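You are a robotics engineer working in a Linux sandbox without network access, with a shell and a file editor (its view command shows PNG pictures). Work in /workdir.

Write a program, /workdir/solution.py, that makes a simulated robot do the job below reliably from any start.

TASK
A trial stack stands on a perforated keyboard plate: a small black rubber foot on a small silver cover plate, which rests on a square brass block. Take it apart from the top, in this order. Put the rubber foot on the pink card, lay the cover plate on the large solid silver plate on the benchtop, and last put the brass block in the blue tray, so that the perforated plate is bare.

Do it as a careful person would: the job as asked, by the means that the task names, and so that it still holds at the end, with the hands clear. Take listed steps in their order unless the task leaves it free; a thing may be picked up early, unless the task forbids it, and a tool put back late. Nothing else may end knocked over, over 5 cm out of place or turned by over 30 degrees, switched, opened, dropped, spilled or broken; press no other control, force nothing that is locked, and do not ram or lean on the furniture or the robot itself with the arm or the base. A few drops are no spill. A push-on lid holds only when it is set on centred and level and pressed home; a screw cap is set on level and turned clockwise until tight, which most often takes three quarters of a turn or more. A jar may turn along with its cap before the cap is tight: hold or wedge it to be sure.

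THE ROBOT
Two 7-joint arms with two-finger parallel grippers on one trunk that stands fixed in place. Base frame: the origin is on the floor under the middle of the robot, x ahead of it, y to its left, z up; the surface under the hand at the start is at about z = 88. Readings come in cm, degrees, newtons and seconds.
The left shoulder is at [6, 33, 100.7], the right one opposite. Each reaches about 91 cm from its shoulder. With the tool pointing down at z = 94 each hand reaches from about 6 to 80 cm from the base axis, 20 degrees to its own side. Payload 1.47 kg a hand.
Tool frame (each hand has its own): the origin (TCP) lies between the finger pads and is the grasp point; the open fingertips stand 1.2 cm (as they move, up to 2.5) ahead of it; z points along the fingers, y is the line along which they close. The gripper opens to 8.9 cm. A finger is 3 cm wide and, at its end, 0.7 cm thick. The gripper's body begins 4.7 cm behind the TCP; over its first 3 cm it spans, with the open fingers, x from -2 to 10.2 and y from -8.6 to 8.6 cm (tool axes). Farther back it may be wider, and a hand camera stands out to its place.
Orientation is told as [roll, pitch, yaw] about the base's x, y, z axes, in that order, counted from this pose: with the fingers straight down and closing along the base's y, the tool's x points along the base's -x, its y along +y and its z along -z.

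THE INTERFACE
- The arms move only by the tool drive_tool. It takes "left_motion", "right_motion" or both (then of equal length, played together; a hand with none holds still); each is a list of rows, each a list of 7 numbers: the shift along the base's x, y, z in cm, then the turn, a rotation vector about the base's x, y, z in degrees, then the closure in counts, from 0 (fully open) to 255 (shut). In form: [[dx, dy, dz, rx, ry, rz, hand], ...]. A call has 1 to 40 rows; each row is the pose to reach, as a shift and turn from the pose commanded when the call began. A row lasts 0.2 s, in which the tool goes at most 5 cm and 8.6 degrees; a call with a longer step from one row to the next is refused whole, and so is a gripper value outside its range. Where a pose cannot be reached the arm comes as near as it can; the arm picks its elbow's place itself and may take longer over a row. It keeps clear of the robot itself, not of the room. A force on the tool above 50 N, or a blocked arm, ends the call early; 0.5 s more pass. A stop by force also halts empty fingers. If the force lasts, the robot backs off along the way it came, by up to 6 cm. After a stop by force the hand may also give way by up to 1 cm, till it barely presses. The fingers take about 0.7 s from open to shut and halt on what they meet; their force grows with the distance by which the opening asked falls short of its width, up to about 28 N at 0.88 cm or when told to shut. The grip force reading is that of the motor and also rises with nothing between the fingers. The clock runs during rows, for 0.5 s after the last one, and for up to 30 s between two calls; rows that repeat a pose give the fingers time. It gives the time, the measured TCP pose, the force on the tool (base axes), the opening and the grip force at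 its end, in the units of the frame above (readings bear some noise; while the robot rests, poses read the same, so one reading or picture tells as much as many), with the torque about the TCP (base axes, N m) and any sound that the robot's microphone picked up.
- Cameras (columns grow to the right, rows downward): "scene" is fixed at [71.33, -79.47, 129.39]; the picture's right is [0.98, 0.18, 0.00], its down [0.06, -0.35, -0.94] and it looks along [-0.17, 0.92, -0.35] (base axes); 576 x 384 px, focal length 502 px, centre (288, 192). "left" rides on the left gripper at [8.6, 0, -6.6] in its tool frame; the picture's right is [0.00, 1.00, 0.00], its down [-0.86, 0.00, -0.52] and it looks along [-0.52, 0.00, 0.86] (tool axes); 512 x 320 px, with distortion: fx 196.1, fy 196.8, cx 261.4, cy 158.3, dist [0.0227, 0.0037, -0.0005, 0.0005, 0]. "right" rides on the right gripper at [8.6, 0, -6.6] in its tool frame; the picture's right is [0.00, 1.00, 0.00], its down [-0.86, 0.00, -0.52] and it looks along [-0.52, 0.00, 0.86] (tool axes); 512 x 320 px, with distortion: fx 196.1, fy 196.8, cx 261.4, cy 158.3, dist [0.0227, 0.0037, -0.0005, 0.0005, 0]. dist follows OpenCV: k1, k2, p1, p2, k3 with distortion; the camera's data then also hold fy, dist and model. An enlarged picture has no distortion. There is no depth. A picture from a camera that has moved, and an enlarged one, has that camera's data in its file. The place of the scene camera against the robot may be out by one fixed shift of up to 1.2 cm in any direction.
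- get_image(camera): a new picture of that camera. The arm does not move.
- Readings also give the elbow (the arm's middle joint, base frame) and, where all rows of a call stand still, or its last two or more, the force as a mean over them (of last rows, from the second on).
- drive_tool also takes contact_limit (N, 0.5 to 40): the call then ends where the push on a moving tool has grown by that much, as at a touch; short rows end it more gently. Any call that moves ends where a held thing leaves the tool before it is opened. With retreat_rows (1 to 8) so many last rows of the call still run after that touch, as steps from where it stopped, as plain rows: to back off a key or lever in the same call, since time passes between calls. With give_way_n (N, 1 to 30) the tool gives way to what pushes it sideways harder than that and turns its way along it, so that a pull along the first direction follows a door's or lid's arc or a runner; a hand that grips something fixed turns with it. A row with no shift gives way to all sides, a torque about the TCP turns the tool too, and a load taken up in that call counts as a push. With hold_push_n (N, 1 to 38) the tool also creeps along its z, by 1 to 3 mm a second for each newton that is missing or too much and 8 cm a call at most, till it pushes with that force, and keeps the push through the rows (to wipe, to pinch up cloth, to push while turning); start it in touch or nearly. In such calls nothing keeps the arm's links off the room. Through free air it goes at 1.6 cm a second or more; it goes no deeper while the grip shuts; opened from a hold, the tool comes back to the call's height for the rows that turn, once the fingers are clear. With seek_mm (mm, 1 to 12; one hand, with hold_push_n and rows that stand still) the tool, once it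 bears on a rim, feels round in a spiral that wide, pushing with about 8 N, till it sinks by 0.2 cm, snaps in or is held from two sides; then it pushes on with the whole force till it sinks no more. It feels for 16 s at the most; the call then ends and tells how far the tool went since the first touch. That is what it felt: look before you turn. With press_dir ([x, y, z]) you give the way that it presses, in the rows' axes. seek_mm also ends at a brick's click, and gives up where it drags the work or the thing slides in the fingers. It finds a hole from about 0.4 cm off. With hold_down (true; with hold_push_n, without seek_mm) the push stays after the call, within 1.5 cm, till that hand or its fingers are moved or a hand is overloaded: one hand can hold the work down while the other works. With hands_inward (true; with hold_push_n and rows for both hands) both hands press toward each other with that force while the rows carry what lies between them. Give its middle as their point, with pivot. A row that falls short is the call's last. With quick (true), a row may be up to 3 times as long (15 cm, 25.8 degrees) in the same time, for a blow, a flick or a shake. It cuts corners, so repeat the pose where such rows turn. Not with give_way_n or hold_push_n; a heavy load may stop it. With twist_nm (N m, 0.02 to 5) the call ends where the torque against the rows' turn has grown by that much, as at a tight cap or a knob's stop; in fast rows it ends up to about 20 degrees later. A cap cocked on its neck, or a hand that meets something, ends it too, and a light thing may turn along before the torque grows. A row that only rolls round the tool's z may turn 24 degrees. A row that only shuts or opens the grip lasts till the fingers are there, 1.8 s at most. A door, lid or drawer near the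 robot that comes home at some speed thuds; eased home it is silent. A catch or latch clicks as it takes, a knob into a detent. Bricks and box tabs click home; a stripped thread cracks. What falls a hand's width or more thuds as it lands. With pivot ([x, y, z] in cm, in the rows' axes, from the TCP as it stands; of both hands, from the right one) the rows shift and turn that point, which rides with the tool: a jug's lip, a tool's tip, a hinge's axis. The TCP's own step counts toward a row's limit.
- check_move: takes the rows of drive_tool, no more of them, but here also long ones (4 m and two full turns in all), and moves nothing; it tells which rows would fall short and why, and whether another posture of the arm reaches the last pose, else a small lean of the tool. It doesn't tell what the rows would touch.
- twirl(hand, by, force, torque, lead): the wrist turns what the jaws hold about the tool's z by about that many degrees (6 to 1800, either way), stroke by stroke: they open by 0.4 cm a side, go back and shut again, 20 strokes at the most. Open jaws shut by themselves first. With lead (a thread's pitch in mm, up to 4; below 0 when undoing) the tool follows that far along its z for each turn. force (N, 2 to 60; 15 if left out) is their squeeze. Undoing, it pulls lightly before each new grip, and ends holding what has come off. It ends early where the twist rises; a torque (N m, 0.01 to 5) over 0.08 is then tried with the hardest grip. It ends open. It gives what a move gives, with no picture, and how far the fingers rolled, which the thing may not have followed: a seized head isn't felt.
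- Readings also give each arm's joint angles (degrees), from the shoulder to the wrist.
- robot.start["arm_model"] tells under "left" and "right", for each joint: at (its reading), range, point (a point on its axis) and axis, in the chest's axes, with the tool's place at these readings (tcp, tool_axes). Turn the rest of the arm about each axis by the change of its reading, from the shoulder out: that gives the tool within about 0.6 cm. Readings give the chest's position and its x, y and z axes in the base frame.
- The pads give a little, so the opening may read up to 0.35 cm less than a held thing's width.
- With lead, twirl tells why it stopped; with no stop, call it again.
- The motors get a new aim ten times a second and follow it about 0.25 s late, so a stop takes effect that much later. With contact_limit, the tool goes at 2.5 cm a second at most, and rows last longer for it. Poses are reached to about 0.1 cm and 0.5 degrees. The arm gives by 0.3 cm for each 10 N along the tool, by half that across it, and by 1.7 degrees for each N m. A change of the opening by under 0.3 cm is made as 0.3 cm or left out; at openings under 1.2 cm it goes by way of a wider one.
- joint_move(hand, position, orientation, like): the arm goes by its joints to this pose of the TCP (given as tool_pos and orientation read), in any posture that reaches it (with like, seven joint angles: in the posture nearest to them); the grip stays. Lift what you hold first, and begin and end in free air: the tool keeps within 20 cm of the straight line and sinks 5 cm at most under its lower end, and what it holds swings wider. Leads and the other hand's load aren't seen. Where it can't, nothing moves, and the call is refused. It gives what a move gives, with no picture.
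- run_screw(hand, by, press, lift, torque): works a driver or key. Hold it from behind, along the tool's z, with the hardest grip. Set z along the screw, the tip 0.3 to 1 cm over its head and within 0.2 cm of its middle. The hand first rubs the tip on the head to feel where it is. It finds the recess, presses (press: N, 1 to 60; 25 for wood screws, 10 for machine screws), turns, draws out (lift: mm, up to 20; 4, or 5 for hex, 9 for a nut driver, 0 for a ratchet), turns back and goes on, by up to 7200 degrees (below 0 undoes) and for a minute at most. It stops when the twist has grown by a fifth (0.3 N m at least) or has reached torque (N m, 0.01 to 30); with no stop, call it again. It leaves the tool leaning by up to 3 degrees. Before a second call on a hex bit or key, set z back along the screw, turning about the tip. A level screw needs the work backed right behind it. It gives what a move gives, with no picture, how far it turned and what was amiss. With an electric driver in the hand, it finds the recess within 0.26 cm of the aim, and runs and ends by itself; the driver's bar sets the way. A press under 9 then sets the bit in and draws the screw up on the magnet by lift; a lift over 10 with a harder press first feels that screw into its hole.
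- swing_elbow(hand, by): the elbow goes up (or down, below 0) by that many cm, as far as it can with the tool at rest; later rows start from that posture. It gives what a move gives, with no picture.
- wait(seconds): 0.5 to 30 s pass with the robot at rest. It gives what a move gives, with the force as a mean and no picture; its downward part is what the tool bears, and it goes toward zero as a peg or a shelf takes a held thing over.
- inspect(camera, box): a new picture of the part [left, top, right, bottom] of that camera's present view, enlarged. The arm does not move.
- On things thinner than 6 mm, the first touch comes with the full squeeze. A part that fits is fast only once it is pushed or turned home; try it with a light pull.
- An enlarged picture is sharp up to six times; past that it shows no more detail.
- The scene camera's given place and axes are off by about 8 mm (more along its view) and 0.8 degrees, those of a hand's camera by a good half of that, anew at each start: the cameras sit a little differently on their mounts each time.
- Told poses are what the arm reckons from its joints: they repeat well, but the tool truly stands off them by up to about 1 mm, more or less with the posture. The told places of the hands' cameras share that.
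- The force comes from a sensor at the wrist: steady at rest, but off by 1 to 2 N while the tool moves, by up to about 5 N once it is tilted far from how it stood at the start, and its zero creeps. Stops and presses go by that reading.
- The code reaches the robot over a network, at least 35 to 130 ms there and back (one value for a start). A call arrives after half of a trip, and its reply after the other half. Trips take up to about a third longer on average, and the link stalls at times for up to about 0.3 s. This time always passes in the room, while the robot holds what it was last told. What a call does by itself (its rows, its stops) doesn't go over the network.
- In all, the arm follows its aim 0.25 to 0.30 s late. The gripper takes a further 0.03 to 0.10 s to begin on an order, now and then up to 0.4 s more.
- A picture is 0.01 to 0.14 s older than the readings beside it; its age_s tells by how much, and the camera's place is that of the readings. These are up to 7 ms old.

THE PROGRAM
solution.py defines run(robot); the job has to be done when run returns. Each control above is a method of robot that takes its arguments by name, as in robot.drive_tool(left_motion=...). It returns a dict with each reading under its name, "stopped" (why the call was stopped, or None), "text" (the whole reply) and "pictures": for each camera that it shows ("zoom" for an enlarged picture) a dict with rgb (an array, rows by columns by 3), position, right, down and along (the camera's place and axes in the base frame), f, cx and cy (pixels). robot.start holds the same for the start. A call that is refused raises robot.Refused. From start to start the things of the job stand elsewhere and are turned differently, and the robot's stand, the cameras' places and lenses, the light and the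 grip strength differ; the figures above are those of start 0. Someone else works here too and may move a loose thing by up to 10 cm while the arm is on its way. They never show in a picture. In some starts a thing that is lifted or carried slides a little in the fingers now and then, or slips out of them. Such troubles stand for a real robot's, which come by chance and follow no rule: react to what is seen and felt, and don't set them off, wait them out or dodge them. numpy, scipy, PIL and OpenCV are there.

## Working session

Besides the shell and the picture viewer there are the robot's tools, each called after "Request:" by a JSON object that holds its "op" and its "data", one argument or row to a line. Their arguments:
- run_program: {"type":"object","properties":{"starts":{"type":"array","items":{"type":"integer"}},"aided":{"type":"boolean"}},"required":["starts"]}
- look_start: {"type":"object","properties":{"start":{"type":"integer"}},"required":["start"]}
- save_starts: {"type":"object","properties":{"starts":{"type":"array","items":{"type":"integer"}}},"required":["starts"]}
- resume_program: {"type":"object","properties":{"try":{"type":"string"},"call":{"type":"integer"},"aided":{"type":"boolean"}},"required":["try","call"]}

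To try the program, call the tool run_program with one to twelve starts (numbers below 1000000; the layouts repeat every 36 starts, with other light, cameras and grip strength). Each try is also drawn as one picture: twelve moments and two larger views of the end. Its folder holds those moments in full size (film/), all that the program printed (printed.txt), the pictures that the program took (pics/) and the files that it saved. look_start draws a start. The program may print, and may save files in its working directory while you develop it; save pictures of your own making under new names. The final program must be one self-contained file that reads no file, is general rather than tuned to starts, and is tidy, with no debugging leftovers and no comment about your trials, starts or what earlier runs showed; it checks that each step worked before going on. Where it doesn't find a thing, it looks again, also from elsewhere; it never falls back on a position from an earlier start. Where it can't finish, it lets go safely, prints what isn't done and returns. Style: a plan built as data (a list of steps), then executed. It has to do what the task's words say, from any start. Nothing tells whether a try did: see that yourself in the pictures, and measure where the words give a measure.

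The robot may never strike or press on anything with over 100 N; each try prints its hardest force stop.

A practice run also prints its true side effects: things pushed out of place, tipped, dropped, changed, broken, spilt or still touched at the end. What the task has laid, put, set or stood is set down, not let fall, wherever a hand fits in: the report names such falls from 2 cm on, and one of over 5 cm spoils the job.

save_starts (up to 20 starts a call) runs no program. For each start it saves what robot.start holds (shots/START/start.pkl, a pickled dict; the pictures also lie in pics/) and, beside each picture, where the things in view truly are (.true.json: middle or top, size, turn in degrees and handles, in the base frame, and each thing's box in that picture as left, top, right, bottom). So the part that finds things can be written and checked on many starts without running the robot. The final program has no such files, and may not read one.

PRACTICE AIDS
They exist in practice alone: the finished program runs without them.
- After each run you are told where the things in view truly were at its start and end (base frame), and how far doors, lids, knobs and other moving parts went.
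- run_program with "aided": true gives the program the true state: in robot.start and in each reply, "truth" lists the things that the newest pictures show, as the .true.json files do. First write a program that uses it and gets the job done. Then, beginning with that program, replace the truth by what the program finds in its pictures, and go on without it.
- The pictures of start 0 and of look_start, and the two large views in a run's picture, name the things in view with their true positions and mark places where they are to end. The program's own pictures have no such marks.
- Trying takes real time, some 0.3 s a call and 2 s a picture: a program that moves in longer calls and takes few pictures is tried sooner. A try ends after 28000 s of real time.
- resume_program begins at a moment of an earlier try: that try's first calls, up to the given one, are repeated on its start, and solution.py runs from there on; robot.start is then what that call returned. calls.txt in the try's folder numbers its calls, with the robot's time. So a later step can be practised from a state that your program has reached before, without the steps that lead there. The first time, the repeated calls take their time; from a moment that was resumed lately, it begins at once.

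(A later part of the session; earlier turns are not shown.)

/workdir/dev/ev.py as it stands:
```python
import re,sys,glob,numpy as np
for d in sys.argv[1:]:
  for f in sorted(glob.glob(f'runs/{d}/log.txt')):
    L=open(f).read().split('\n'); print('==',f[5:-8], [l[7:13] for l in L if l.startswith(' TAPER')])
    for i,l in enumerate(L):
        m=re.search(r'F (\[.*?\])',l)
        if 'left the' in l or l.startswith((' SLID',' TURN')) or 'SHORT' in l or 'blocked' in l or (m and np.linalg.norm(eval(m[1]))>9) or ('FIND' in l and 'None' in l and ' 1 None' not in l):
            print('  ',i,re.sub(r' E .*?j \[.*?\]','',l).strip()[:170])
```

Request:
{"op": "run_program", "data": {
  "starts": [101,102,103,104,105,106,107,108,109,110,111,112]
}}

```text
start 101: the program ran to its end; ended at 188 s after 111 calls; force stops 0; side effects: none; picture: runs/031_start101/film.png
truly, at the start (base frame, cm): rubber foot middle [61.5, 4.4, 90.4], turned -90.0 degrees; index card middle [43.5, 8.0, 88.0], turned -90.0 degrees; arrow key cover plate middle [61.5, 4.3, 89.9], turned -90.0 degrees; short base plate middle [70.7, -13.6, 88.1], turned -91.0 degrees; brass case foot middle [61.5, 4.2, 89.0], turned -90.0 degrees; finished parts tray top [31.2, -28.7, 88.3], turned -142.0 degrees; finished parts tray middle [31.2, -28.7, 89.0], turned -142.0 degrees; red test key middle [55.0, -38.6, 91.5], slid to -0.0 (shut 0.0, open 0.4); yellow test key middle [55.0, -41.0, 91.5], slid to -0.0 (shut 0.0, open 0.4); green test key middle [55.0, -43.4, 91.5], slid to -0.0 (shut 0.0, open 0.4); blue test key middle [55.0, -45.8, 91.5], slid to -0.0 (shut 0.0, open 0.4); key tester middle [58.0, -43.0, 89.4], turned -90.0 degrees; key tester switch middle [59.8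, -47.4, 90.8], turned to 9.0 degrees (shut 9.0, open -9.0); number-pad switch plate middle [70.0, 4.4, 88.1], turned -89.0 degrees; divider strip middle [65.0, 19.3, 88.1], turned -91.0 degrees; red-stem key switch middle [54.7, -56.5, 89.2], turned -66.0 degrees
truly, at the end (base frame, cm): rubber foot middle [43.5, 7.9, 88.4], turned -88.0 degrees; index card middle [43.5, 8.0, 88.0], turned -90.0 degrees; arrow key cover plate middle [70.7, -13.7, 88.4], turned -91.0 degrees; short base plate middle [70.7, -13.6, 88.1], turned -91.0 degrees; brass case foot middle [31.1, -28.8, 89.1], turned -90.0 degrees; finished parts tray top [31.2, -28.7, 88.3], turned -142.0 degrees; blue test key middle [55.0, -45.8, 91.5], slid to -0.0 (shut 0.0, open 0.4); green test key middle [55.0, -43.4, 91.5], slid to -0.0 (shut 0.0, open 0.4); yellow test key middle [55.0, -41.0, 91.5], slid to -0.0 (shut 0.0, open 0.4); red test key middle [55.0, -38.6, 91.5], slid to -0.0 (shut 0.0, open 0.4); red-stem key switch middle [54.7, -56.5, 89.2], turned -66.0 degrees; finished parts tray middle [31.2, -28.7, 89.0], turned -142.0 degrees; brown-stem key switch middle [54.7, -59.8, 89.2], turned -96.0 degrees; key tester switch middle [59.8, -47.4, 90.8], turned to 9.0 degrees (shut 9.0, open -9.0); key tester middle [58.0, -43.0, 89.4], turned -90.0 degrees; blue-stem key switch middle [54.6, -64.0, 89.2], turned -71.0 degrees
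truly, parts that move: red test key slides from 0 (shut) to 4 (open) mm: -0 at the start, -0 to -0 on the way, -0 at the end; yellow test key slides from 0 (shut) to 4 (open) mm: -0 at the start, -0 to -0 on the way, -0 at the end; green test key slides from 0 (shut) to 4 (open) mm: -0 at the start, -0 to -0 on the way, -0 at the end; blue test key slides from 0 (shut) to 4 (open) mm: -0 at the start, -0 to -0 on the way, -0 at the end; key tester switch turns from 9 (shut) to -9 (open) degrees: 9 at the start, 9 to 9 on the way, 9 at the end
Done: rubber foot to the pink card.
Done: cover plate to the solid plate.
Done: brass block to the blue tray.
grasps 3 short 0 lost 0 slid 0 turns 0 blocked 0 elbow 108.71 none 1

start 102: the program ran to its end; ended at 195 s after 110 calls; force stops 0; side effects: none; picture: runs/031_start102/film.png
truly, at the start (base frame, cm): rubber foot middle [61.5, 4.4, 90.4], turned -90.0 degrees; index card middle [43.5, 8.0, 88.0], turned -90.0 degrees; arrow key cover plate middle [61.5, 4.3, 89.9], turned -90.0 degrees; short base plate middle [70.7, -13.6, 88.1], turned -91.0 degrees; brass case foot middle [61.5, 4.2, 89.0], turned -90.0 degrees; finished parts tray top [34.2, -23.8, 88.3], turned -114.0 degrees; finished parts tray middle [34.2, -23.8, 89.0], turned -114.0 degrees; red test key middle [55.0, -38.6, 91.5], slid to -0.0 (shut 0.0, open 0.4); yellow test key middle [55.0, -41.0, 91.5], slid to -0.0 (shut 0.0, open 0.4); green test key middle [55.0, -43.4, 91.5], slid to -0.0 (shut 0.0, open 0.4); blue test key middle [55.0, -45.8, 91.5], slid to -0.0 (shut 0.0, open 0.4); key tester middle [58.0, -43.0, 89.4], turned -90.0 degrees; divider strip middle [65.0, 19.3, 88.1], turned -91.0 degrees
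truly, at the end (base frame, cm): rubber foot middle [43.6, 7.8, 88.4], turned -87.0 degrees; index card middle [43.5, 8.0, 88.0], turned -90.0 degrees; arrow key cover plate middle [70.6, -13.6, 88.4], turned -91.0 degrees; short base plate middle [70.7, -13.6, 88.1], turned -91.0 degrees; brass case foot middle [34.1, -24.0, 89.1], turned -90.0 degrees; finished parts tray top [34.2, -23.8, 88.3], turned -114.0 degrees; blue test key middle [55.0, -45.8, 91.5], slid to -0.0 (shut 0.0, open 0.4); green test key middle [55.0, -43.4, 91.5], slid to -0.0 (shut 0.0, open 0.4); yellow test key middle [55.0, -41.0, 91.5], slid to -0.0 (shut 0.0, open 0.4); red test key middle [55.0, -38.6, 91.5], slid to -0.0 (shut 0.0, open 0.4); red-stem key switch middle [54.7, -56.5, 89.2], turned -66.0 degrees; brown-stem key switch middle [54.7, -59.8, 89.2], turned -96.0 degrees; key tester switch middle [59.8, -47.4, 90.8], turned to 9.0 degrees (shut 9.0, open -9.0); key tester middle [58.0, -43.0, 89.4], turned -90.0 degrees; blue-stem key switch middle [54.6, -64.0, 89.2], turned -71.0 degrees; switch tray middle [56.5, -60.0, 88.9], turned -88.0 degrees
truly, parts that move: red test key slides from 0 (shut) to 4 (open) mm: -0 at the start, -0 to -0 on the way, -0 at the end; yellow test key slides from 0 (shut) to 4 (open) mm: -0 at the start, -0 to -0 on the way, -0 at the end; green test key slides from 0 (shut) to 4 (open) mm: -0 at the start, -0 to -0 on the way, -0 at the end; blue test key slides from 0 (shut) to 4 (open) mm: -0 at the start, -0 to -0 on the way, -0 at the end; key tester switch turns from 9 (shut) to -9 (open) degrees: 9 at the start, 9 to 9 on the way, 9 at the end
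Done: rubber foot to the pink card.
Done: cover plate to the solid plate.
Done: brass block to the blue tray.
grasps 3 short 0 lost 0 slid 0 turns 0 blocked 0 elbow 112.91 none 1

start 103: the program ran to its end; ended at 251 s after 145 calls; force stops 0; side effects: none; picture: runs/031_start103/film.png
truly, at the start (base frame, cm): rubber foot middle [61.5, 14.4, 90.4], turned -90.0 degrees; index card middle [43.5, 18.0, 88.0], turned -90.0 degrees; arrow key cover plate middle [61.5, 14.3, 89.9], turned -90.0 degrees; short base plate middle [70.7, -3.6, 88.1], turned -91.0 degrees; brass case foot middle [61.5, 14.2, 89.0], turned -90.0 degrees; finished parts tray top [28.8, -21.2, 88.3], turned -74.0 degrees; finished parts tray middle [28.8, -21.2, 89.0], turned -74.0 degrees; red test key middle [55.0, -28.6, 91.5], slid to -0.0 (shut 0.0, open 0.4); yellow test key middle [55.0, -31.0, 91.5], slid to -0.0 (shut 0.0, open 0.4); green test key middle [55.0, -33.4, 91.5], slid to -0.0 (shut 0.0, open 0.4); divider strip middle [65.0, 29.3, 88.1], turned -91.0 degrees; blue test key middle [55.0, -35.8, 91.5], slid to -0.0 (shut 0.0, open 0.4); number-pad switch plate middle [70.0, 14.4, 88.1], turned -89.0 degrees; key tester middle [58.0, -33.0, 89.4], turned -90.0 degrees; key tester switch middle [59.8, -37.4, 90.8], turned to 9.0 degrees (shut 9.0, open -9.0); five-light frame plate middle [66.4, 49.0, 88.2], turned -91.0 degrees
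truly, at the end (base frame, cm): rubber foot middle [43.6, 17.9, 88.4], turned -91.0 degrees; index card middle [43.5, 18.0, 88.0], turned -90.0 degrees; arrow key cover plate middle [70.6, -3.6, 88.4], turned -28.0 degrees; short base plate middle [70.8, -3.5, 88.1], turned -91.0 degrees; brass case foot middle [28.6, -21.3, 89.1], turned -89.0 degrees; finished parts tray top [28.8, -21.2, 88.3], turned -74.0 degrees; brown-stem key switch middle [54.7, -49.8, 89.2], turned -96.0 degrees; red-stem key switch middle [54.7, -46.5, 89.2], turned -66.0 degrees; blue test key middle [55.0, -35.8, 91.5], slid to -0.0 (shut 0.0, open 0.4); switch tray middle [56.5, -50.0, 88.9], turned -88.0 degrees; green test key middle [55.0, -33.4, 91.5], slid to -0.0 (shut 0.0, open 0.4); red-stem key switch middle [58.5, -46.2, 89.2], turned -91.0 degrees; yellow test key middle [55.0, -31.0, 91.5], slid to -0.0 (shut 0.0, open 0.4); key tester switch middle [59.8, -37.4, 90.8], turned to 9.0 degrees (shut 9.0, open -9.0); red test key middle [55.0, -28.6, 91.5], slid to -0.0 (shut 0.0, open 0.4); key tester middle [58.0, -33.0, 89.4], turned -90.0 degrees
truly, parts that move: red test key slides from 0 (shut) to 4 (open) mm: -0 at the start, -0 to -0 on the way, -0 at the end; yellow test key slides from 0 (shut) to 4 (open) mm: -0 at the start, -0 to -0 on the way, -0 at the end; green test key slides from 0 (shut) to 4 (open) mm: -0 at the start, -0 to -0 on the way, -0 at the end; blue test key slides from 0 (shut) to 4 (open) mm: -0 at the start, -0 to -0 on the way, -0 at the end; key tester switch turns from 9 (shut) to -9 (open) degrees: 9 at the start, 9 to 9 on the way, 9 at the end
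Done: rubber foot to the pink card.
Done: cover plate to the solid plate.
Done: brass block to the blue tray.
grasps 5 short 0 lost 1 slid 0 turns 0 blocked 0 elbow 108.1 none 4

start 104: the program ran to its end; ended at 190 s after 109 calls; force stops 0; side effects: none; picture: runs/031_start104/film.png
truly, at the start (base frame, cm): rubber foot middle [61.5, 4.4, 90.4], turned -90.0 degrees; index card middle [43.5, 8.0, 88.0], turned -90.0 degrees; arrow key cover plate middle [61.5, 4.3, 89.9], turned -90.0 degrees; short base plate middle [70.7, -13.6, 88.1], turned -91.0 degrees; brass case foot middle [61.5, 4.2, 89.0], turned -90.0 degrees; finished parts tray top [40.8, -12.9, 88.3], turned -22.0 degrees; finished parts tray middle [40.8, -12.9, 89.0], turned -22.0 degrees; divider strip middle [65.0, 19.3, 88.1], turned -91.0 degrees; red test key middle [55.0, -38.6, 91.5], slid to -0.0 (shut 0.0, open 0.4); yellow test key middle [55.0, -41.0, 91.5], slid to -0.0 (shut 0.0, open 0.4); number-pad switch plate middle [70.0, 4.4, 88.1], turned -89.0 degrees; green test key middle [55.0, -43.4, 91.5], slid to -0.0 (shut 0.0, open 0.4); five-light frame plate middle [66.4, 39.0, 88.2], turned -91.0 degrees
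truly, at the end (base frame, cm): rubber foot middle [43.5, 7.9, 88.4], turned -85.0 degrees; index card middle [43.5, 8.0, 88.0], turned -90.0 degrees; arrow key cover plate middle [70.7, -13.6, 88.4], turned -91.0 degrees; short base plate middle [70.7, -13.6, 88.1], turned -91.0 degrees; brass case foot middle [40.8, -12.9, 89.1], turned -90.0 degrees; finished parts tray top [40.8, -12.9, 88.3], turned -22.0 degrees; blue test key middle [55.0, -45.8, 91.5], slid to -0.0 (shut 0.0, open 0.4); green test key middle [55.0, -43.4, 91.5], slid to -0.0 (shut 0.0, open 0.4); yellow test key middle [55.0, -41.0, 91.5], slid to -0.0 (shut 0.0, open 0.4); red test key middle [55.0, -38.6, 91.5], slid to -0.0 (shut 0.0, open 0.4); key tester middle [58.0, -43.0, 89.4], turned -90.0 degrees; five-light frame plate middle [66.4, 39.0, 88.2], turned -91.0 degrees
truly, parts that move: red test key slides from 0 (shut) to 4 (open) mm: -0 at the start, -0 to -0 on the way, -0 at the end; yellow test key slides from 0 (shut) to 4 (open) mm: -0 at the start, -0 to -0 on the way, -0 at the end; green test key slides from 0 (shut) to 4 (open) mm: -0 at the start, -0 to -0 on the way, -0 at the end; blue test key slides from 0 (shut) to 4 (open) mm: -0 at the start, -0 to -0 on the way, -0 at the end; key tester switch turns from 9 (shut) to -9 (open) degrees: 9 at the start, 9 to 9 on the way, 9 at the end
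Done: rubber foot to the pink card.
Done: cover plate to the solid plate.
Done: brass block to the blue tray.
grasps 3 short 0 lost 0 slid 0 turns 0 blocked 0 elbow 113.0 none 1

start 105: the program ran to its end; ended at 190 s after 111 calls; force stops 0; side effects: none; picture: runs/031_start105/film.png
truly, at the start (base frame, cm): rubber foot middle [71.5, 14.4, 90.4], turned -90.0 degrees; index card middle [53.5, 18.0, 88.0], turned -90.0 degrees; arrow key cover plate middle [71.5, 14.3, 89.9], turned -90.0 degrees; short base plate middle [80.7, -3.6, 88.1], turned -91.0 degrees; brass case foot middle [71.5, 14.2, 89.0], turned -90.0 degrees; finished parts tray top [51.9, -21.0, 88.3], turned 139.0 degrees; finished parts tray middle [51.9, -21.0, 89.0], turned 139.0 degrees; red test key middle [65.0, -28.6, 91.5], slid to -0.0 (shut 0.0, open 0.4); yellow test key middle [65.0, -31.0, 91.5], slid to -0.0 (shut 0.0, open 0.4); green test key middle [65.0, -33.4, 91.5], slid to -0.0 (shut 0.0, open 0.4); blue test key middle [65.0, -35.8, 91.5], slid to -0.0 (shut 0.0, open 0.4); key tester middle [68.0, -33.0, 89.4], turned -90.0 degrees
truly, at the end (base frame, cm): rubber foot middle [53.6, 17.9, 88.4], turned -89.0 degrees; index card middle [53.5, 18.0, 88.0], turned -90.0 degrees; arrow key cover plate middle [78.4, -2.8, 88.4], turned -21.0 degrees; short base plate middle [80.7, -3.6, 88.1], turned -91.0 degrees; brass case foot middle [51.5, -21.0, 89.1], turned -121.0 degrees; finished parts tray top [51.9, -21.0, 88.3], turned 139.0 degrees; switch tray middle [66.5, -50.0, 88.9], turned -88.0 degrees; keycap display block middle [63.0, -66.0, 89.3], turned -90.0 degrees; finished parts tray middle [51.9, -21.0, 89.0], turned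 139.0 degrees; red test key middle [65.0, -28.6, 91.5], slid to -0.0 (shut 0.0, open 0.4); key tester switch middle [69.8, -37.4, 90.8], turned to 9.0 degrees (shut 9.0, open -9.0)
truly, parts that move: red test key slides from 0 (shut) to 4 (open) mm: -0 at the start, -0 to -0 on the way, -0 at the end; yellow test key slides from 0 (shut) to 4 (open) mm: -0 at the start, -0 to -0 on the way, -0 at the end; green test key slides from 0 (shut) to 4 (open) mm: -0 at the start, -0 to -0 on the way, -0 at the end; blue test key slides from 0 (shut) to 4 (open) mm: -0 at the start, -0 to -0 on the way, -0 at the end; key tester switch turns from 9 (shut) to -9 (open) degrees: 9 at the start, 9 to 9 on the way, 9 at the end; soldering heat dial turns from 0 (shut) to 180 (open) degrees: -0 at the start, -0 to -0 on the way, -0 at the end
Done: rubber foot to the pink card.
Done: cover plate to the solid plate.
Done: brass block to the blue tray.
grasps 3 short 0 lost 0 slid 0 turns 0 blocked 0 elbow 109.11 none 0

start 106: the program ran to its end; ended at 195 s after 111 calls; force stops 0; side effects: none; picture: runs/031_start106/film.png
truly, at the start (base frame, cm): rubber foot middle [71.5, 9.4, 90.4], turned -90.0 degrees; index card middle [53.5, 13.0, 88.0], turned -90.0 degrees; arrow key cover plate middle [71.5, 9.3, 89.9], turned -90.0 degrees; short base plate middle [80.7, -8.6, 88.1], turned -91.0 degrees; brass case foot middle [71.5, 9.2, 89.0], turned -90.0 degrees; finished parts tray top [57.5, -23.4, 88.3], turned 93.0 degrees; finished parts tray middle [57.5, -23.4, 89.0], turned 93.0 degrees; red test key middle [65.0, -33.6, 91.5], slid to -0.0 (shut 0.0, open 0.4); yellow test key middle [65.0, -36.0, 91.5], slid to -0.0 (shut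 0.0, open 0.4)
truly, at the end (base frame, cm): rubber foot middle [53.5, 13.1, 88.4], turned -88.0 degrees; index card middle [53.5, 13.0, 88.0], turned -90.0 degrees; arrow key cover plate middle [79.2, -7.7, 88.4], turned -20.0 degrees; short base plate middle [80.7, -8.6, 88.1], turned -91.0 degrees; brass case foot middle [57.4, -23.3, 89.1], turned -121.0 degrees; finished parts tray top [57.5, -23.4, 88.3], turned 93.0 degrees; blue test key middle [65.0, -40.8, 91.5], slid to -0.0 (shut 0.0, open 0.4); red-stem key switch middle [64.7, -51.5, 89.2], turned -66.0 degrees; brown-stem key switch middle [64.7, -54.8, 89.2], turned -96.0 degrees; green test key middle [65.0, -38.4, 91.5], slid to -0.0 (shut 0.0, open 0.4); blue-stem key switch middle [64.6, -59.0, 89.2], turned -71.0 degrees; yellow test key middle [65.0, -36.0, 91.5], slid to -0.0 (shut 0.0, open 0.4); switch tray middle [66.5, -55.0, 88.9], turned -88.0 degrees; red test key middle [65.0, -33.6, 91.5], slid to -0.0 (shut 0.0, open 0.4); red-stem key switch middle [68.5, -51.2, 89.2], turned -91.0 degrees; brown-stem key switch middle [68.4, -55.0, 89.2], turned -66.0 degrees
truly, parts that move: red test key slides from 0 (shut) to 4 (open) mm: -0 at the start, -0 to -0 on the way, -0 at the end; yellow test key slides from 0 (shut) to 4 (open) mm: -0 at the start, -0 to -0 on the way, -0 at the end; blue test key slides from 0 (shut) to 4 (open) mm: -0 at the start, -0 to -0 on the way, -0 at the end; green test key slides from 0 (shut) to 4 (open) mm: -0 at the start, -0 to -0 on the way, -0 at the end; key tester switch turns from 9 (shut) to -9 (open) degrees: 9 at the start, 9 to 9 on the way, 9 at the end
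Done: rubber foot to the pink card.
Done: cover plate to the solid plate.
Done: brass block to the blue tray.
grasps 3 short 0 lost 0 slid 0 turns 0 blocked 0 elbow 108.69 none 0

start 107: the program ran to its end; ended at 176 s after 109 calls; force stops 0; side effects: none; picture: runs/031_start107/film.png
truly, at the start (base frame, cm): rubber foot middle [61.5, 14.4, 90.4], turned -90.0 degrees; index card middle [43.5, 18.0, 88.0], turned -90.0 degrees; arrow key cover plate middle [61.5, 14.3, 89.9], turned -90.0 degrees; short base plate middle [70.7, -3.6, 88.1], turned -91.0 degrees; brass case foot middle [61.5, 14.2, 89.0], turned -90.0 degrees; finished parts tray top [37.1, -13.0, 88.3], turned 121.0 degrees; finished parts tray middle [37.1, -13.0, 89.0], turned 121.0 degrees; red test key middle [55.0, -28.6, 91.5], slid to -0.0 (shut 0.0, open 0.4); yellow test key middle [55.0, -31.0, 91.5], slid to -0.0 (shut 0.0, open 0.4); green test key middle [55.0, -33.4, 91.5], slid to -0.0 (shut 0.0, open 0.4); blue test key middle [55.0, -35.8, 91.5], slid to -0.0 (shut 0.0, open 0.4); divider strip middle [65.0, 29.3, 88.1], turned -91.0 degrees; key tester middle [58.0, -33.0, 89.4], turned -90.0 degrees; number-pad switch plate middle [70.0, 14.4, 88.1], turned -89.0 degrees; key tester switch middle [59.8, -37.4, 90.8], turned to 9.0 degrees (shut 9.0, open -9.0); five-light frame plate middle [66.4, 49.0, 88.2], turned -91.0 degrees
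truly, at the end (base frame, cm): rubber foot middle [43.6, 18.0, 88.4], turned -87.0 degrees; index card middle [43.5, 18.0, 88.0], turned -90.0 degrees; arrow key cover plate middle [69.8, -3.6, 88.4], turned -32.0 degrees; short base plate middle [70.7, -3.6, 88.1], turned -91.0 degrees; brass case foot middle [37.0, -13.0, 89.1], turned -91.0 degrees; finished parts tray top [37.1, -13.0, 88.3], turned 121.0 degrees; brown-stem key switch middle [54.7, -49.8, 89.2], turned -96.0 degrees; red-stem key switch middle [54.7, -46.5, 89.2], turned -66.0 degrees; blue test key middle [55.0, -35.8, 91.5], slid to -0.0 (shut 0.0, open 0.4); switch tray middle [56.5, -50.0, 88.9], turned -88.0 degrees; green test key middle [55.0, -33.4, 91.5], slid to -0.0 (shut 0.0, open 0.4); red-stem key switch middle [58.5, -46.2, 89.2], turned -91.0 degrees; yellow test key middle [55.0, -31.0, 91.5], slid to -0.0 (shut 0.0, open 0.4); key tester switch middle [59.8, -37.4, 90.8], turned to 9.0 degrees (shut 9.0, open -9.0); red test key middle [55.0, -28.6, 91.5], slid to -0.0 (shut 0.0, open 0.4); key tester middle [58.0, -33.0, 89.4], turned -90.0 degrees
truly, parts that move: red test key slides from 0 (shut) to 4 (open) mm: -0 at the start, -0 to -0 on the way, -0 at the end; yellow test key slides from 0 (shut) to 4 (open) mm: -0 at the start, -0 to -0 on the way, -0 at the end; green test key slides from 0 (shut) to 4 (open) mm: -0 at the start, -0 to -0 on the way, -0 at the end; blue test key slides from 0 (shut) to 4 (open) mm: -0 at the start, -0 to -0 on the way, -0 at the end; key tester switch turns from 9 (shut) to -9 (open) degrees: 9 at the start, 9 to 9 on the way, 9 at the end
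Done: rubber foot to the pink card.
Done: cover plate to the solid plate.
Done: brass block to the blue tray.
grasps 3 short 0 lost 0 slid 0 turns 0 blocked 0 elbow 110.31 none 1

start 108: the program ran to its end; ended at 203 s after 121 calls; force stops 0; side effects: none; picture: runs/031_start108/film.png
truly, at the start (base frame, cm): rubber foot middle [71.5, 9.4, 90.4], turned -90.0 degrees; index card middle [53.5, 13.0, 88.0], turned -90.0 degrees; arrow key cover plate middle [71.5, 9.3, 89.9], turned -90.0 degrees; short base plate middle [80.7, -8.6, 88.1], turned -91.0 degrees; brass case foot middle [71.5, 9.2, 89.0], turned -90.0 degrees; finished parts tray top [47.7, -11.4, 88.3], turned -143.0 degrees; finished parts tray middle [47.7, -11.4, 89.0], turned -143.0 degrees; red test key middle [65.0, -33.6, 91.5], slid to -0.0 (shut 0.0, open 0.4); divider strip middle [75.0, 24.3, 88.1], turned -91.0 degrees; yellow test key middle [65.0, -36.0, 91.5], slid to -0.0 (shut 0.0, open 0.4)
truly, at the end (base frame, cm): rubber foot middle [53.5, 13.2, 88.4], turned -89.0 degrees; index card middle [53.5, 13.0, 88.0], turned -90.0 degrees; arrow key cover plate middle [79.1, -7.9, 88.4], turned -20.0 degrees; short base plate middle [80.7, -8.6, 88.1], turned -91.0 degrees; brass case foot middle [47.5, -11.6, 89.1], turned -91.0 degrees; finished parts tray top [47.7, -11.4, 88.3], turned -143.0 degrees; green test key middle [65.0, -38.4, 91.5], slid to -0.0 (shut 0.0, open 0.4); yellow test key middle [65.0, -36.0, 91.5], slid to -0.0 (shut 0.0, open 0.4); red test key middle [65.0, -33.6, 91.5], slid to -0.0 (shut 0.0, open 0.4); key tester middle [68.0, -38.0, 89.4], turned -90.0 degrees
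truly, parts that move: red test key slides from 0 (shut) to 4 (open) mm: -0 at the start, -0 to -0 on the way, -0 at the end; yellow test key slides from 0 (shut) to 4 (open) mm: -0 at the start, -0 to -0 on the way, -0 at the end; blue test key slides from 0 (shut) to 4 (open) mm: -0 at the start, -0 to -0 on the way, -0 at the end; green test key slides from 0 (shut) to 4 (open) mm: -0 at the start, -0 to -0 on the way, -0 at the end; key tester switch turns from 9 (shut) to -9 (open) degrees: 9 at the start, 9 to 9 on the way, 9 at the end
Done: rubber foot to the pink card.
Done: cover plate to the solid plate.
Done: brass block to the blue tray.
grasps 4 short 0 lost 1 slid 0 turns 0 blocked 0 elbow 108.5 none 0

start 109: the program ran to its end; ended at 214 s after 127 calls; force stops 0; side effects: none; picture: runs/031_start109/film.png
truly, at the start (base frame, cm): rubber foot middle [71.5, 9.4, 90.4], turned -90.0 degrees; index card middle [53.5, 13.0, 88.0], turned -90.0 degrees; arrow key cover plate middle [71.5, 9.3, 89.9], turned -90.0 degrees; short base plate middle [80.7, -8.6, 88.1], turned -91.0 degrees; brass case foot middle [71.5, 9.2, 89.0], turned -90.0 degrees; finished parts tray top [55.6, -35.8, 88.3], turned 89.0 degrees; finished parts tray middle [55.6, -35.8, 89.0], turned 89.0 degrees; red test key middle [65.0, -33.6, 91.5], slid to -0.0 (shut 0.0, open 0.4); yellow test key middle [65.0, -36.0, 91.5], slid to -0.0 (shut 0.0, open 0.4); green test key middle [65.0, -38.4, 91.5], slid to -0.0 (shut 0.0, open 0.4)
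truly, at the end (base frame, cm): rubber foot middle [53.5, 13.0, 88.4], turned -92.0 degrees; index card middle [53.5, 13.0, 88.0], turned -90.0 degrees; arrow key cover plate middle [79.0, -7.8, 88.4], turned -20.0 degrees; short base plate middle [80.7, -8.6, 88.1], turned -91.0 degrees; brass case foot middle [55.7, -36.0, 89.1], turned -90.0 degrees; finished parts tray top [55.6, -35.8, 88.3], turned 89.0 degrees; finished parts tray middle [55.6, -35.8, 89.0], turned 89.0 degrees; blue test key middle [65.0, -40.8, 91.5], slid to -0.0 (shut 0.0, open 0.4); brown-stem key switch middle [64.7, -54.8, 89.2], turned -96.0 degrees; green test key middle [65.0, -38.4, 91.5], slid to -0.0 (shut 0.0, open 0.4); blue-stem key switch middle [64.6, -59.0, 89.2], turned -71.0 degrees; yellow test key middle [65.0, -36.0, 91.5], slid to -0.0 (shut 0.0, open 0.4); keycap middle [63.0, -67.8, 91.1], turned -90.0 degrees; switch tray middle [66.5, -55.0, 88.9], turned -88.0 degrees; red test key middle [65.0, -33.6, 91.5], slid to -0.0 (shut 0.0, open 0.4); brown-stem key switch middle [68.4, -55.0, 89.2], turned -66.0 degrees
truly, parts that move: red test key slides from 0 (shut) to 4 (open) mm: -0 at the start, -0 to -0 on the way, -0 at the end; yellow test key slides from 0 (shut) to 4 (open) mm: -0 at the start, -0 to -0 on the way, -0 at the end; green test key slides from 0 (shut) to 4 (open) mm: -0 at the start, -0 to -0 on the way, -0 at the end; blue test key slides from 0 (shut) to 4 (open) mm: -0 at the start, -0 to -0 on the way, -0 at the end; key tester switch turns from 9 (shut) to -9 (open) degrees: 9 at the start, 9 to 9 on the way, 9 at the end
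Done: rubber foot to the pink card.
Done: cover plate to the solid plate.
Done: brass block to the blue tray.
grasps 4 short 0 lost 1 slid 0 turns 0 blocked 0 elbow 108.91 none 1

start 110: the program ran to its end; ended at 180 s after 109 calls; force stops 0; side effects: none; picture: runs/031_start110/film.png
truly, at the start (base frame, cm): rubber foot middle [76.5, 14.4, 90.4], turned -90.0 degrees; index card middle [58.5, 18.0, 88.0], turned -90.0 degrees; arrow key cover plate middle [76.5, 14.3, 89.9], turned -90.0 degrees; short base plate middle [85.7, -3.5, 88.1], turned -91.0 degrees; brass case foot middle [76.5, 14.3, 89.0], turned -90.0 degrees; finished parts tray top [49.8, -3.5, 88.3], turned -18.0 degrees; finished parts tray middle [49.8, -3.5, 89.0], turned -18.0 degrees; red test key middle [70.0, -28.6, 91.5], slid to -0.0 (shut 0.0, open 0.4); yellow test key middle [70.0, -31.0, 91.5], slid to -0.0 (shut 0.0, open 0.4); green test key middle [70.0, -33.4, 91.5], slid to -0.0 (shut 0.0, open 0.4); blue test key middle [70.0, -35.8, 91.5], slid to -0.0 (shut 0.0, open 0.4)
truly, at the end (base frame, cm): rubber foot middle [58.6, 17.7, 88.4], turned -84.0 degrees; index card middle [58.5, 18.0, 88.0], turned -90.0 degrees; arrow key cover plate middle [82.7, -1.8, 88.4], turned -11.0 degrees; short base plate middle [85.7, -3.5, 88.1], turned -91.0 degrees; brass case foot middle [49.8, -3.5, 89.1], turned -90.0 degrees; finished parts tray top [49.8, -3.5, 88.3], turned -18.0 degrees; keycap middle [68.0, -62.8, 91.1], turned -90.0 degrees; brown-stem key switch middle [69.7, -49.7, 89.2], turned -96.0 degrees; blue-stem key switch middle [69.6, -54.0, 89.2], turned -71.0 degrees; red-stem key switch middle [69.7, -46.5, 89.2], turned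 -66.0 degrees; keycap middle [68.0, -66.0, 91.1], turned -90.0 degrees; blue test key middle [70.0, -35.8, 91.5], slid to -0.0 (shut 0.0, open 0.4)
truly, parts that move: red test key slides from 0 (shut) to 4 (open) mm: -0 at the start, -0 to -0 on the way, -0 at the end; yellow test key slides from 0 (shut) to 4 (open) mm: -0 at the start, -0 to -0 on the way, -0 at the end; green test key slides from 0 (shut) to 4 (open) mm: -0 at the start, -0 to -0 on the way, -0 at the end; blue test key slides from 0 (shut) to 4 (open) mm: -0 at the start, -0 to -0 on the way, -0 at the end; key tester switch turns from 9 (shut) to -9 (open) degrees: 9 at the start, 9 to 9 on the way, 9 at the end
Done: rubber foot to the pink card.
Done: cover plate to the solid plate.
Done: brass block to the blue tray.
grasps 3 short 0 lost 0 slid 0 turns 0 blocked 0 elbow 108.59 none 0

start 111: the program ran to its end; ended at 215 s after 128 calls; force stops 0; side effects: none; picture: runs/031_start111/film.png
truly, at the start (base frame, cm): rubber foot middle [61.5, 9.4, 90.4], turned -90.0 degrees; index card middle [43.5, 13.0, 88.0], turned -90.0 degrees; arrow key cover plate middle [61.5, 9.3, 89.9], turned -90.0 degrees; short base plate middle [70.7, -8.6, 88.1], turned -91.0 degrees; brass case foot middle [61.5, 9.2, 89.0], turned -90.0 degrees; finished parts tray top [34.6, -27.4, 88.3], turned 23.0 degrees; aluminium offcut middle [50.2, 66.5, 88.1], turned -26.0 degrees; finished parts tray middle [34.6, -27.4, 89.0], turned 23.0 degrees; aluminium offcut middle [51.9, 83.8, 88.1], turned -64.0 degrees; aluminium offcut middle [49.8, 86.2, 88.1], turned -12.0 degrees; red test key middle [55.0, -33.6, 91.5], slid to -0.0 (shut 0.0, open 0.4); five-light frame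 plate middle [66.4, 44.0, 88.2], turned -91.0 degrees; aluminium offcut middle [55.7, 85.3, 88.1], turned -36.0 degrees; yellow test key middle [55.0, -36.0, 91.5], slid to -0.0 (shut 0.0, open 0.4); green test key middle [55.0, -38.4, 91.5], slid to -0.0 (shut 0.0, open 0.4); steel case foot middle [56.5, 90.5, 88.7], turned -84.0 degrees
truly, at the end (base frame, cm): rubber foot middle [43.7, 13.1, 88.4], turned -89.0 degrees; index card middle [43.5, 13.0, 88.0], turned -90.0 degrees; arrow key cover plate middle [70.8, -8.6, 88.4], turned -91.0 degrees; short base plate middle [70.7, -8.6, 88.1], turned -91.0 degrees; brass case foot middle [34.3, -27.7, 89.1], turned -125.0 degrees; finished parts tray top [34.6, -27.4, 88.3], turned 23.0 degrees; blue test key middle [55.0, -40.8, 91.5], slid to -0.0 (shut 0.0, open 0.4); green test key middle [55.0, -38.4, 91.5], slid to -0.0 (shut 0.0, open 0.4); yellow test key middle [55.0, -36.0, 91.5], slid to -0.0 (shut 0.0, open 0.4); finished parts tray middle [34.6, -27.4, 89.0], turned 23.0 degrees; switch tray middle [56.5, -55.0, 88.9], turned -88.0 degrees; red test key middle [55.0, -33.6, 91.5], slid to -0.0 (shut 0.0, open 0.4); key tester switch middle [59.8, -42.4, 90.8], turned to 9.0 degrees (shut 9.0, open -9.0); key tester middle [58.0, -38.0, 89.4], turned -90.0 degrees; five-light frame plate middle [66.4, 44.0, 88.2], turned -91.0 degrees
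truly, parts that move: red test key slides from 0 (shut) to 4 (open) mm: -0 at the start, -0 to -0 on the way, -0 at the end; yellow test key slides from 0 (shut) to 4 (open) mm: -0 at the start, -0 to -0 on the way, -0 at the end; green test key slides from 0 (shut) to 4 (open) mm: -0 at the start, -0 to -0 on the way, -0 at the end; blue test key slides from 0 (shut) to 4 (open) mm: -0 at the start, -0 to -0 on the way, -0 at the end; key tester switch turns from 9 (shut) to -9 (open) degrees: 9 at the start, 9 to 9 on the way, 9 at the end
Done: rubber foot to the pink card.
Done: cover plate to the solid plate.
Done: brass block to the blue tray.
grasps 4 short 0 lost 1 slid 0 turns 0 blocked 0 elbow 108.4 none 1

start 112: the program ran to its end; ended at 187 s after 110 calls; force stops 0; side effects: none; picture: runs/031_start112/film.png
truly, at the start (base frame, cm): rubber foot middle [71.5, 4.4, 90.4], turned -90.0 degrees; index card middle [53.5, 8.0, 88.0], turned -90.0 degrees; arrow key cover plate middle [71.5, 4.3, 89.9], turned -90.0 degrees; short base plate middle [80.7, -13.6, 88.1], turned -91.0 degrees; brass case foot middle [71.5, 4.2, 89.0], turned -90.0 degrees; finished parts tray top [56.8, -6.0, 88.3], turned 163.0 degrees; finished parts tray middle [56.8, -6.0, 89.0], turned 163.0 degrees; red test key middle [65.0, -38.6, 91.5], slid to -0.0 (shut 0.0, open 0.4)
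truly, at the end (base frame, cm): rubber foot middle [53.6, 8.0, 88.4], turned -90.0 degrees; index card middle [53.5, 8.0, 88.0], turned -90.0 degrees; arrow key cover plate middle [80.8, -13.6, 88.4], turned -152.0 degrees; short base plate middle [80.7, -13.6, 88.1], turned -91.0 degrees; brass case foot middle [56.9, -6.1, 89.1], turned -88.0 degrees; finished parts tray top [56.8, -6.0, 88.3], turned 163.0 degrees; yellow test key middle [65.0, -41.0, 91.5], slid to -0.0 (shut 0.0, open 0.4); red test key middle [65.0, -38.6, 91.5], slid to -0.0 (shut 0.0, open 0.4); key tester middle [68.0, -43.0, 89.4], turned -90.0 degrees
truly, parts that move: red test key slides from 0 (shut) to 4 (open) mm: -0 at the start, -0 to -0 on the way, -0 at the end; blue test key slides from 0 (shut) to 4 (open) mm: -0 at the start, -0 to -0 on the way, -0 at the end; green test key slides from 0 (shut) to 4 (open) mm: -0 at the start, -0 to -0 on the way, -0 at the end; yellow test key slides from 0 (shut) to 4 (open) mm: -0 at the start, -0 to -0 on the way, -0 at the end; key tester switch turns from 9 (shut) to -9 (open) degrees: 9 at the start, 9 to 9 on the way, 9 at the end
Done: rubber foot to the pink card.
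Done: cover plate to the solid plate.
Done: brass block to the blue tray.
grasps 3 short 0 lost 0 slid 0 turns 0 blocked 0 elbow 112.99 none 0
```

```bash
cd /workdir && python3 dev/ev.py '031_*' | cut -c1-170; grep -E "GRASP|FIND|SLID|PLACED|left the" runs/031_start103/log.txt | cut -c1-130 | sed -n 13,40p
```

```text
== 031_start101 ['-0.050', '-0.051']
== 031_start102 ['-0.053', '-0.051']
== 031_start103 ['-0.053', '-0.056']
   56 l 125.4 5 [70.07, -1.67, 92.87] [-37.1  14.8   0.1] F [-0.7, -0.2, -0.3] gap 0.0 17.3  stopped in row 6 (left hand): the held thing left the tool; the commanded pos
   97 FIND blue tray 2 None [0.43, 0.38, 0.36] [0.59, 0.56, 0.49]
== 031_start104 ['-0.049', '-0.055']
== 031_start105 ['-0.049', '-0.050']
== 031_start106 ['-0.047', '-0.049']
== 031_start107 ['-0.051', '-0.047']
== 031_start108 ['-0.048', '-0.052']
   52 l 114.3 3 [71.54, 8.69, 93.16] [-90.5  39.4   0.2] F [0.1, -0.1, 0.2] gap 4.72 3.5  stopped in row 4 (left hand): the held thing left the tool; the commanded pose i
== 031_start109 ['-0.046', '-0.049']
   79 r 159.4 5 [71.18, 9.31, 94.44] [-1.3 26.9  0.1] F [0.3, -0.2, -0.6] gap 1.96 2.9  stopped in row 6 (right hand): the held thing left the tool; the commanded pose is
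   84 FIND brass block 2 None [0.47, 0.32, 0.3] [0.52, 0.52, 0.55]
== 031_start110 ['-0.046', '-0.050']
== 031_start111 ['-0.048', '-0.052']
   79 r 155.4 30 [55.51, 1.52, 94.28] [0.4 6.2 0.4] F [0.3, 0.4, 0.6] gap 0.0 21.5  stopped in row 9 (right hand): the held thing left the tool; the commanded pose is now
   84 FIND brass block 2 None [0.42, 0.37, 0.33] [0.37, 0.6, 0.6]
== 031_start112 ['-0.049', '-0.048']
 PLACED? rubber foot True
  FIND cover plate 2 [61.49 14.34 90.04] yaw -0.2 tilt 0.5 [0.57, 0.15, 0.11] [0.98, 0.4, 0.42]
 PLACED? cover plate False
 GRASP cover plate ('left', 7.36, 8.88, array([ 0.  , -0.5 ,  0.97]), array([-90.4,  14.9,   0.5])) 0.5
  FIND cover plate 1 [61.44 14.31 90.04] yaw -0.3 tilt 1.1 [0.44, 0.12, 0.09] [0.93, 0.77, 0.75]
    l 125.4 5 [70.07, -1.67, 92.87] [-37.1  14.8   0.1] F [-0.7, -0.2, -0.3] gap 0.0 17.3  E 116.8 j [45, 48, -31, 62, 29, 61, -22
  FIND cover plate 2 [69.58 -1.33 88.66] yaw 52.0 tilt 1.4 [0.41, 0.19, 0.16] [0.8, 0.42, 0.42]
  FIND solid plate 2 [70.71 -3.47 88.32] yaw -0.2 tilt 0.0 [0.78, 0.59, 0.5] [0.95, 0.64, 0.6]
 PLACED? cover plate False
 GRASP cover plate ('left', 7.36, 8.88, array([-0.  , -0.94,  0.97]), array([-38.3,  15.7,   1.2])) 0.2
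  FIND cover plate 1 [69.57 -1.39 88.66] yaw 52.1 tilt 0.5 [0.26, 0.26, 0.19] [0.84, 0.64, 0.53]
  FIND solid plate 1 [70.54 -3.47 88.32] yaw -0.2 tilt 0.0 [0.32, 0.25, 0.25] [1.0, 0.75, 0.48]
  FIND cover plate 2 [70.65 -3.58 88.65] yaw 62.3 tilt 0.9 [0.39, 0.2, 0.19] [0.79, 0.42, 0.43]
  FIND solid plate 2 [70.73 -3.45 88.32] yaw -0.0 tilt 0.0 [0.82, 0.6, 0.51] [0.98, 0.67, 0.66]
 PLACED? cover plate True
  FIND brass block 2 [61.5  14.34 90.16] yaw -0.4 tilt 0.0 [0.85, 0.32, 0.31] [0.93, 0.4, 0.25]
 PLACED? brass block False
 GRASP brass block ('left', 4.0, 5.8, array([0.  , 0.  , 0.89]), array([-0.4, -0. ,  0. ])) 0.1
  FIND brass block 1 None [0.24, 0.2, 0.19] [0.61, 0.0, 0.37]
  FIND blue tray 1 None [0.39, 0.34, 0.32] [0.59, 0.56, 0.49]
  FIND blue tray 2 None [0.43, 0.38, 0.36] [0.59, 0.56, 0.49]
  FIND blue tray 3 [ 28.66 -21.32  90.02] yaw 106.0 tilt 0.0 [0.67, 0.5, 0.46] [0.92, 0.42, 0.59]
  FIND brass block 2 [ 36.84 -12.61  89.55] yaw 0.6 tilt 0.0 [0.9, 0.34, 0.33] [1.0, 0.16, 0.22]
 PLACED? brass block False
 GRASP brass block ('right', 4.0, 5.8, array([0.  , 0.  , 0.89]), array([ 0.6,  0. , -0. ])) 0.1
  FIND brass block 1 None [0.24, 0.22, 0.19] [0.75, 0.0, 0.32]
  FIND blue tray 1 [ 28.88 -21.31  90.02] yaw 105.9 tilt 0.0 [0.54, 0.44, 0.4] [0.94, 0.86, 0.44]
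  FIND brass block 2 [ 28.76 -21.33  90.18] yaw 1.1 tilt 0.0 [0.83, 0.42, 0.27] [0.84, 0.33, 0.44]
```

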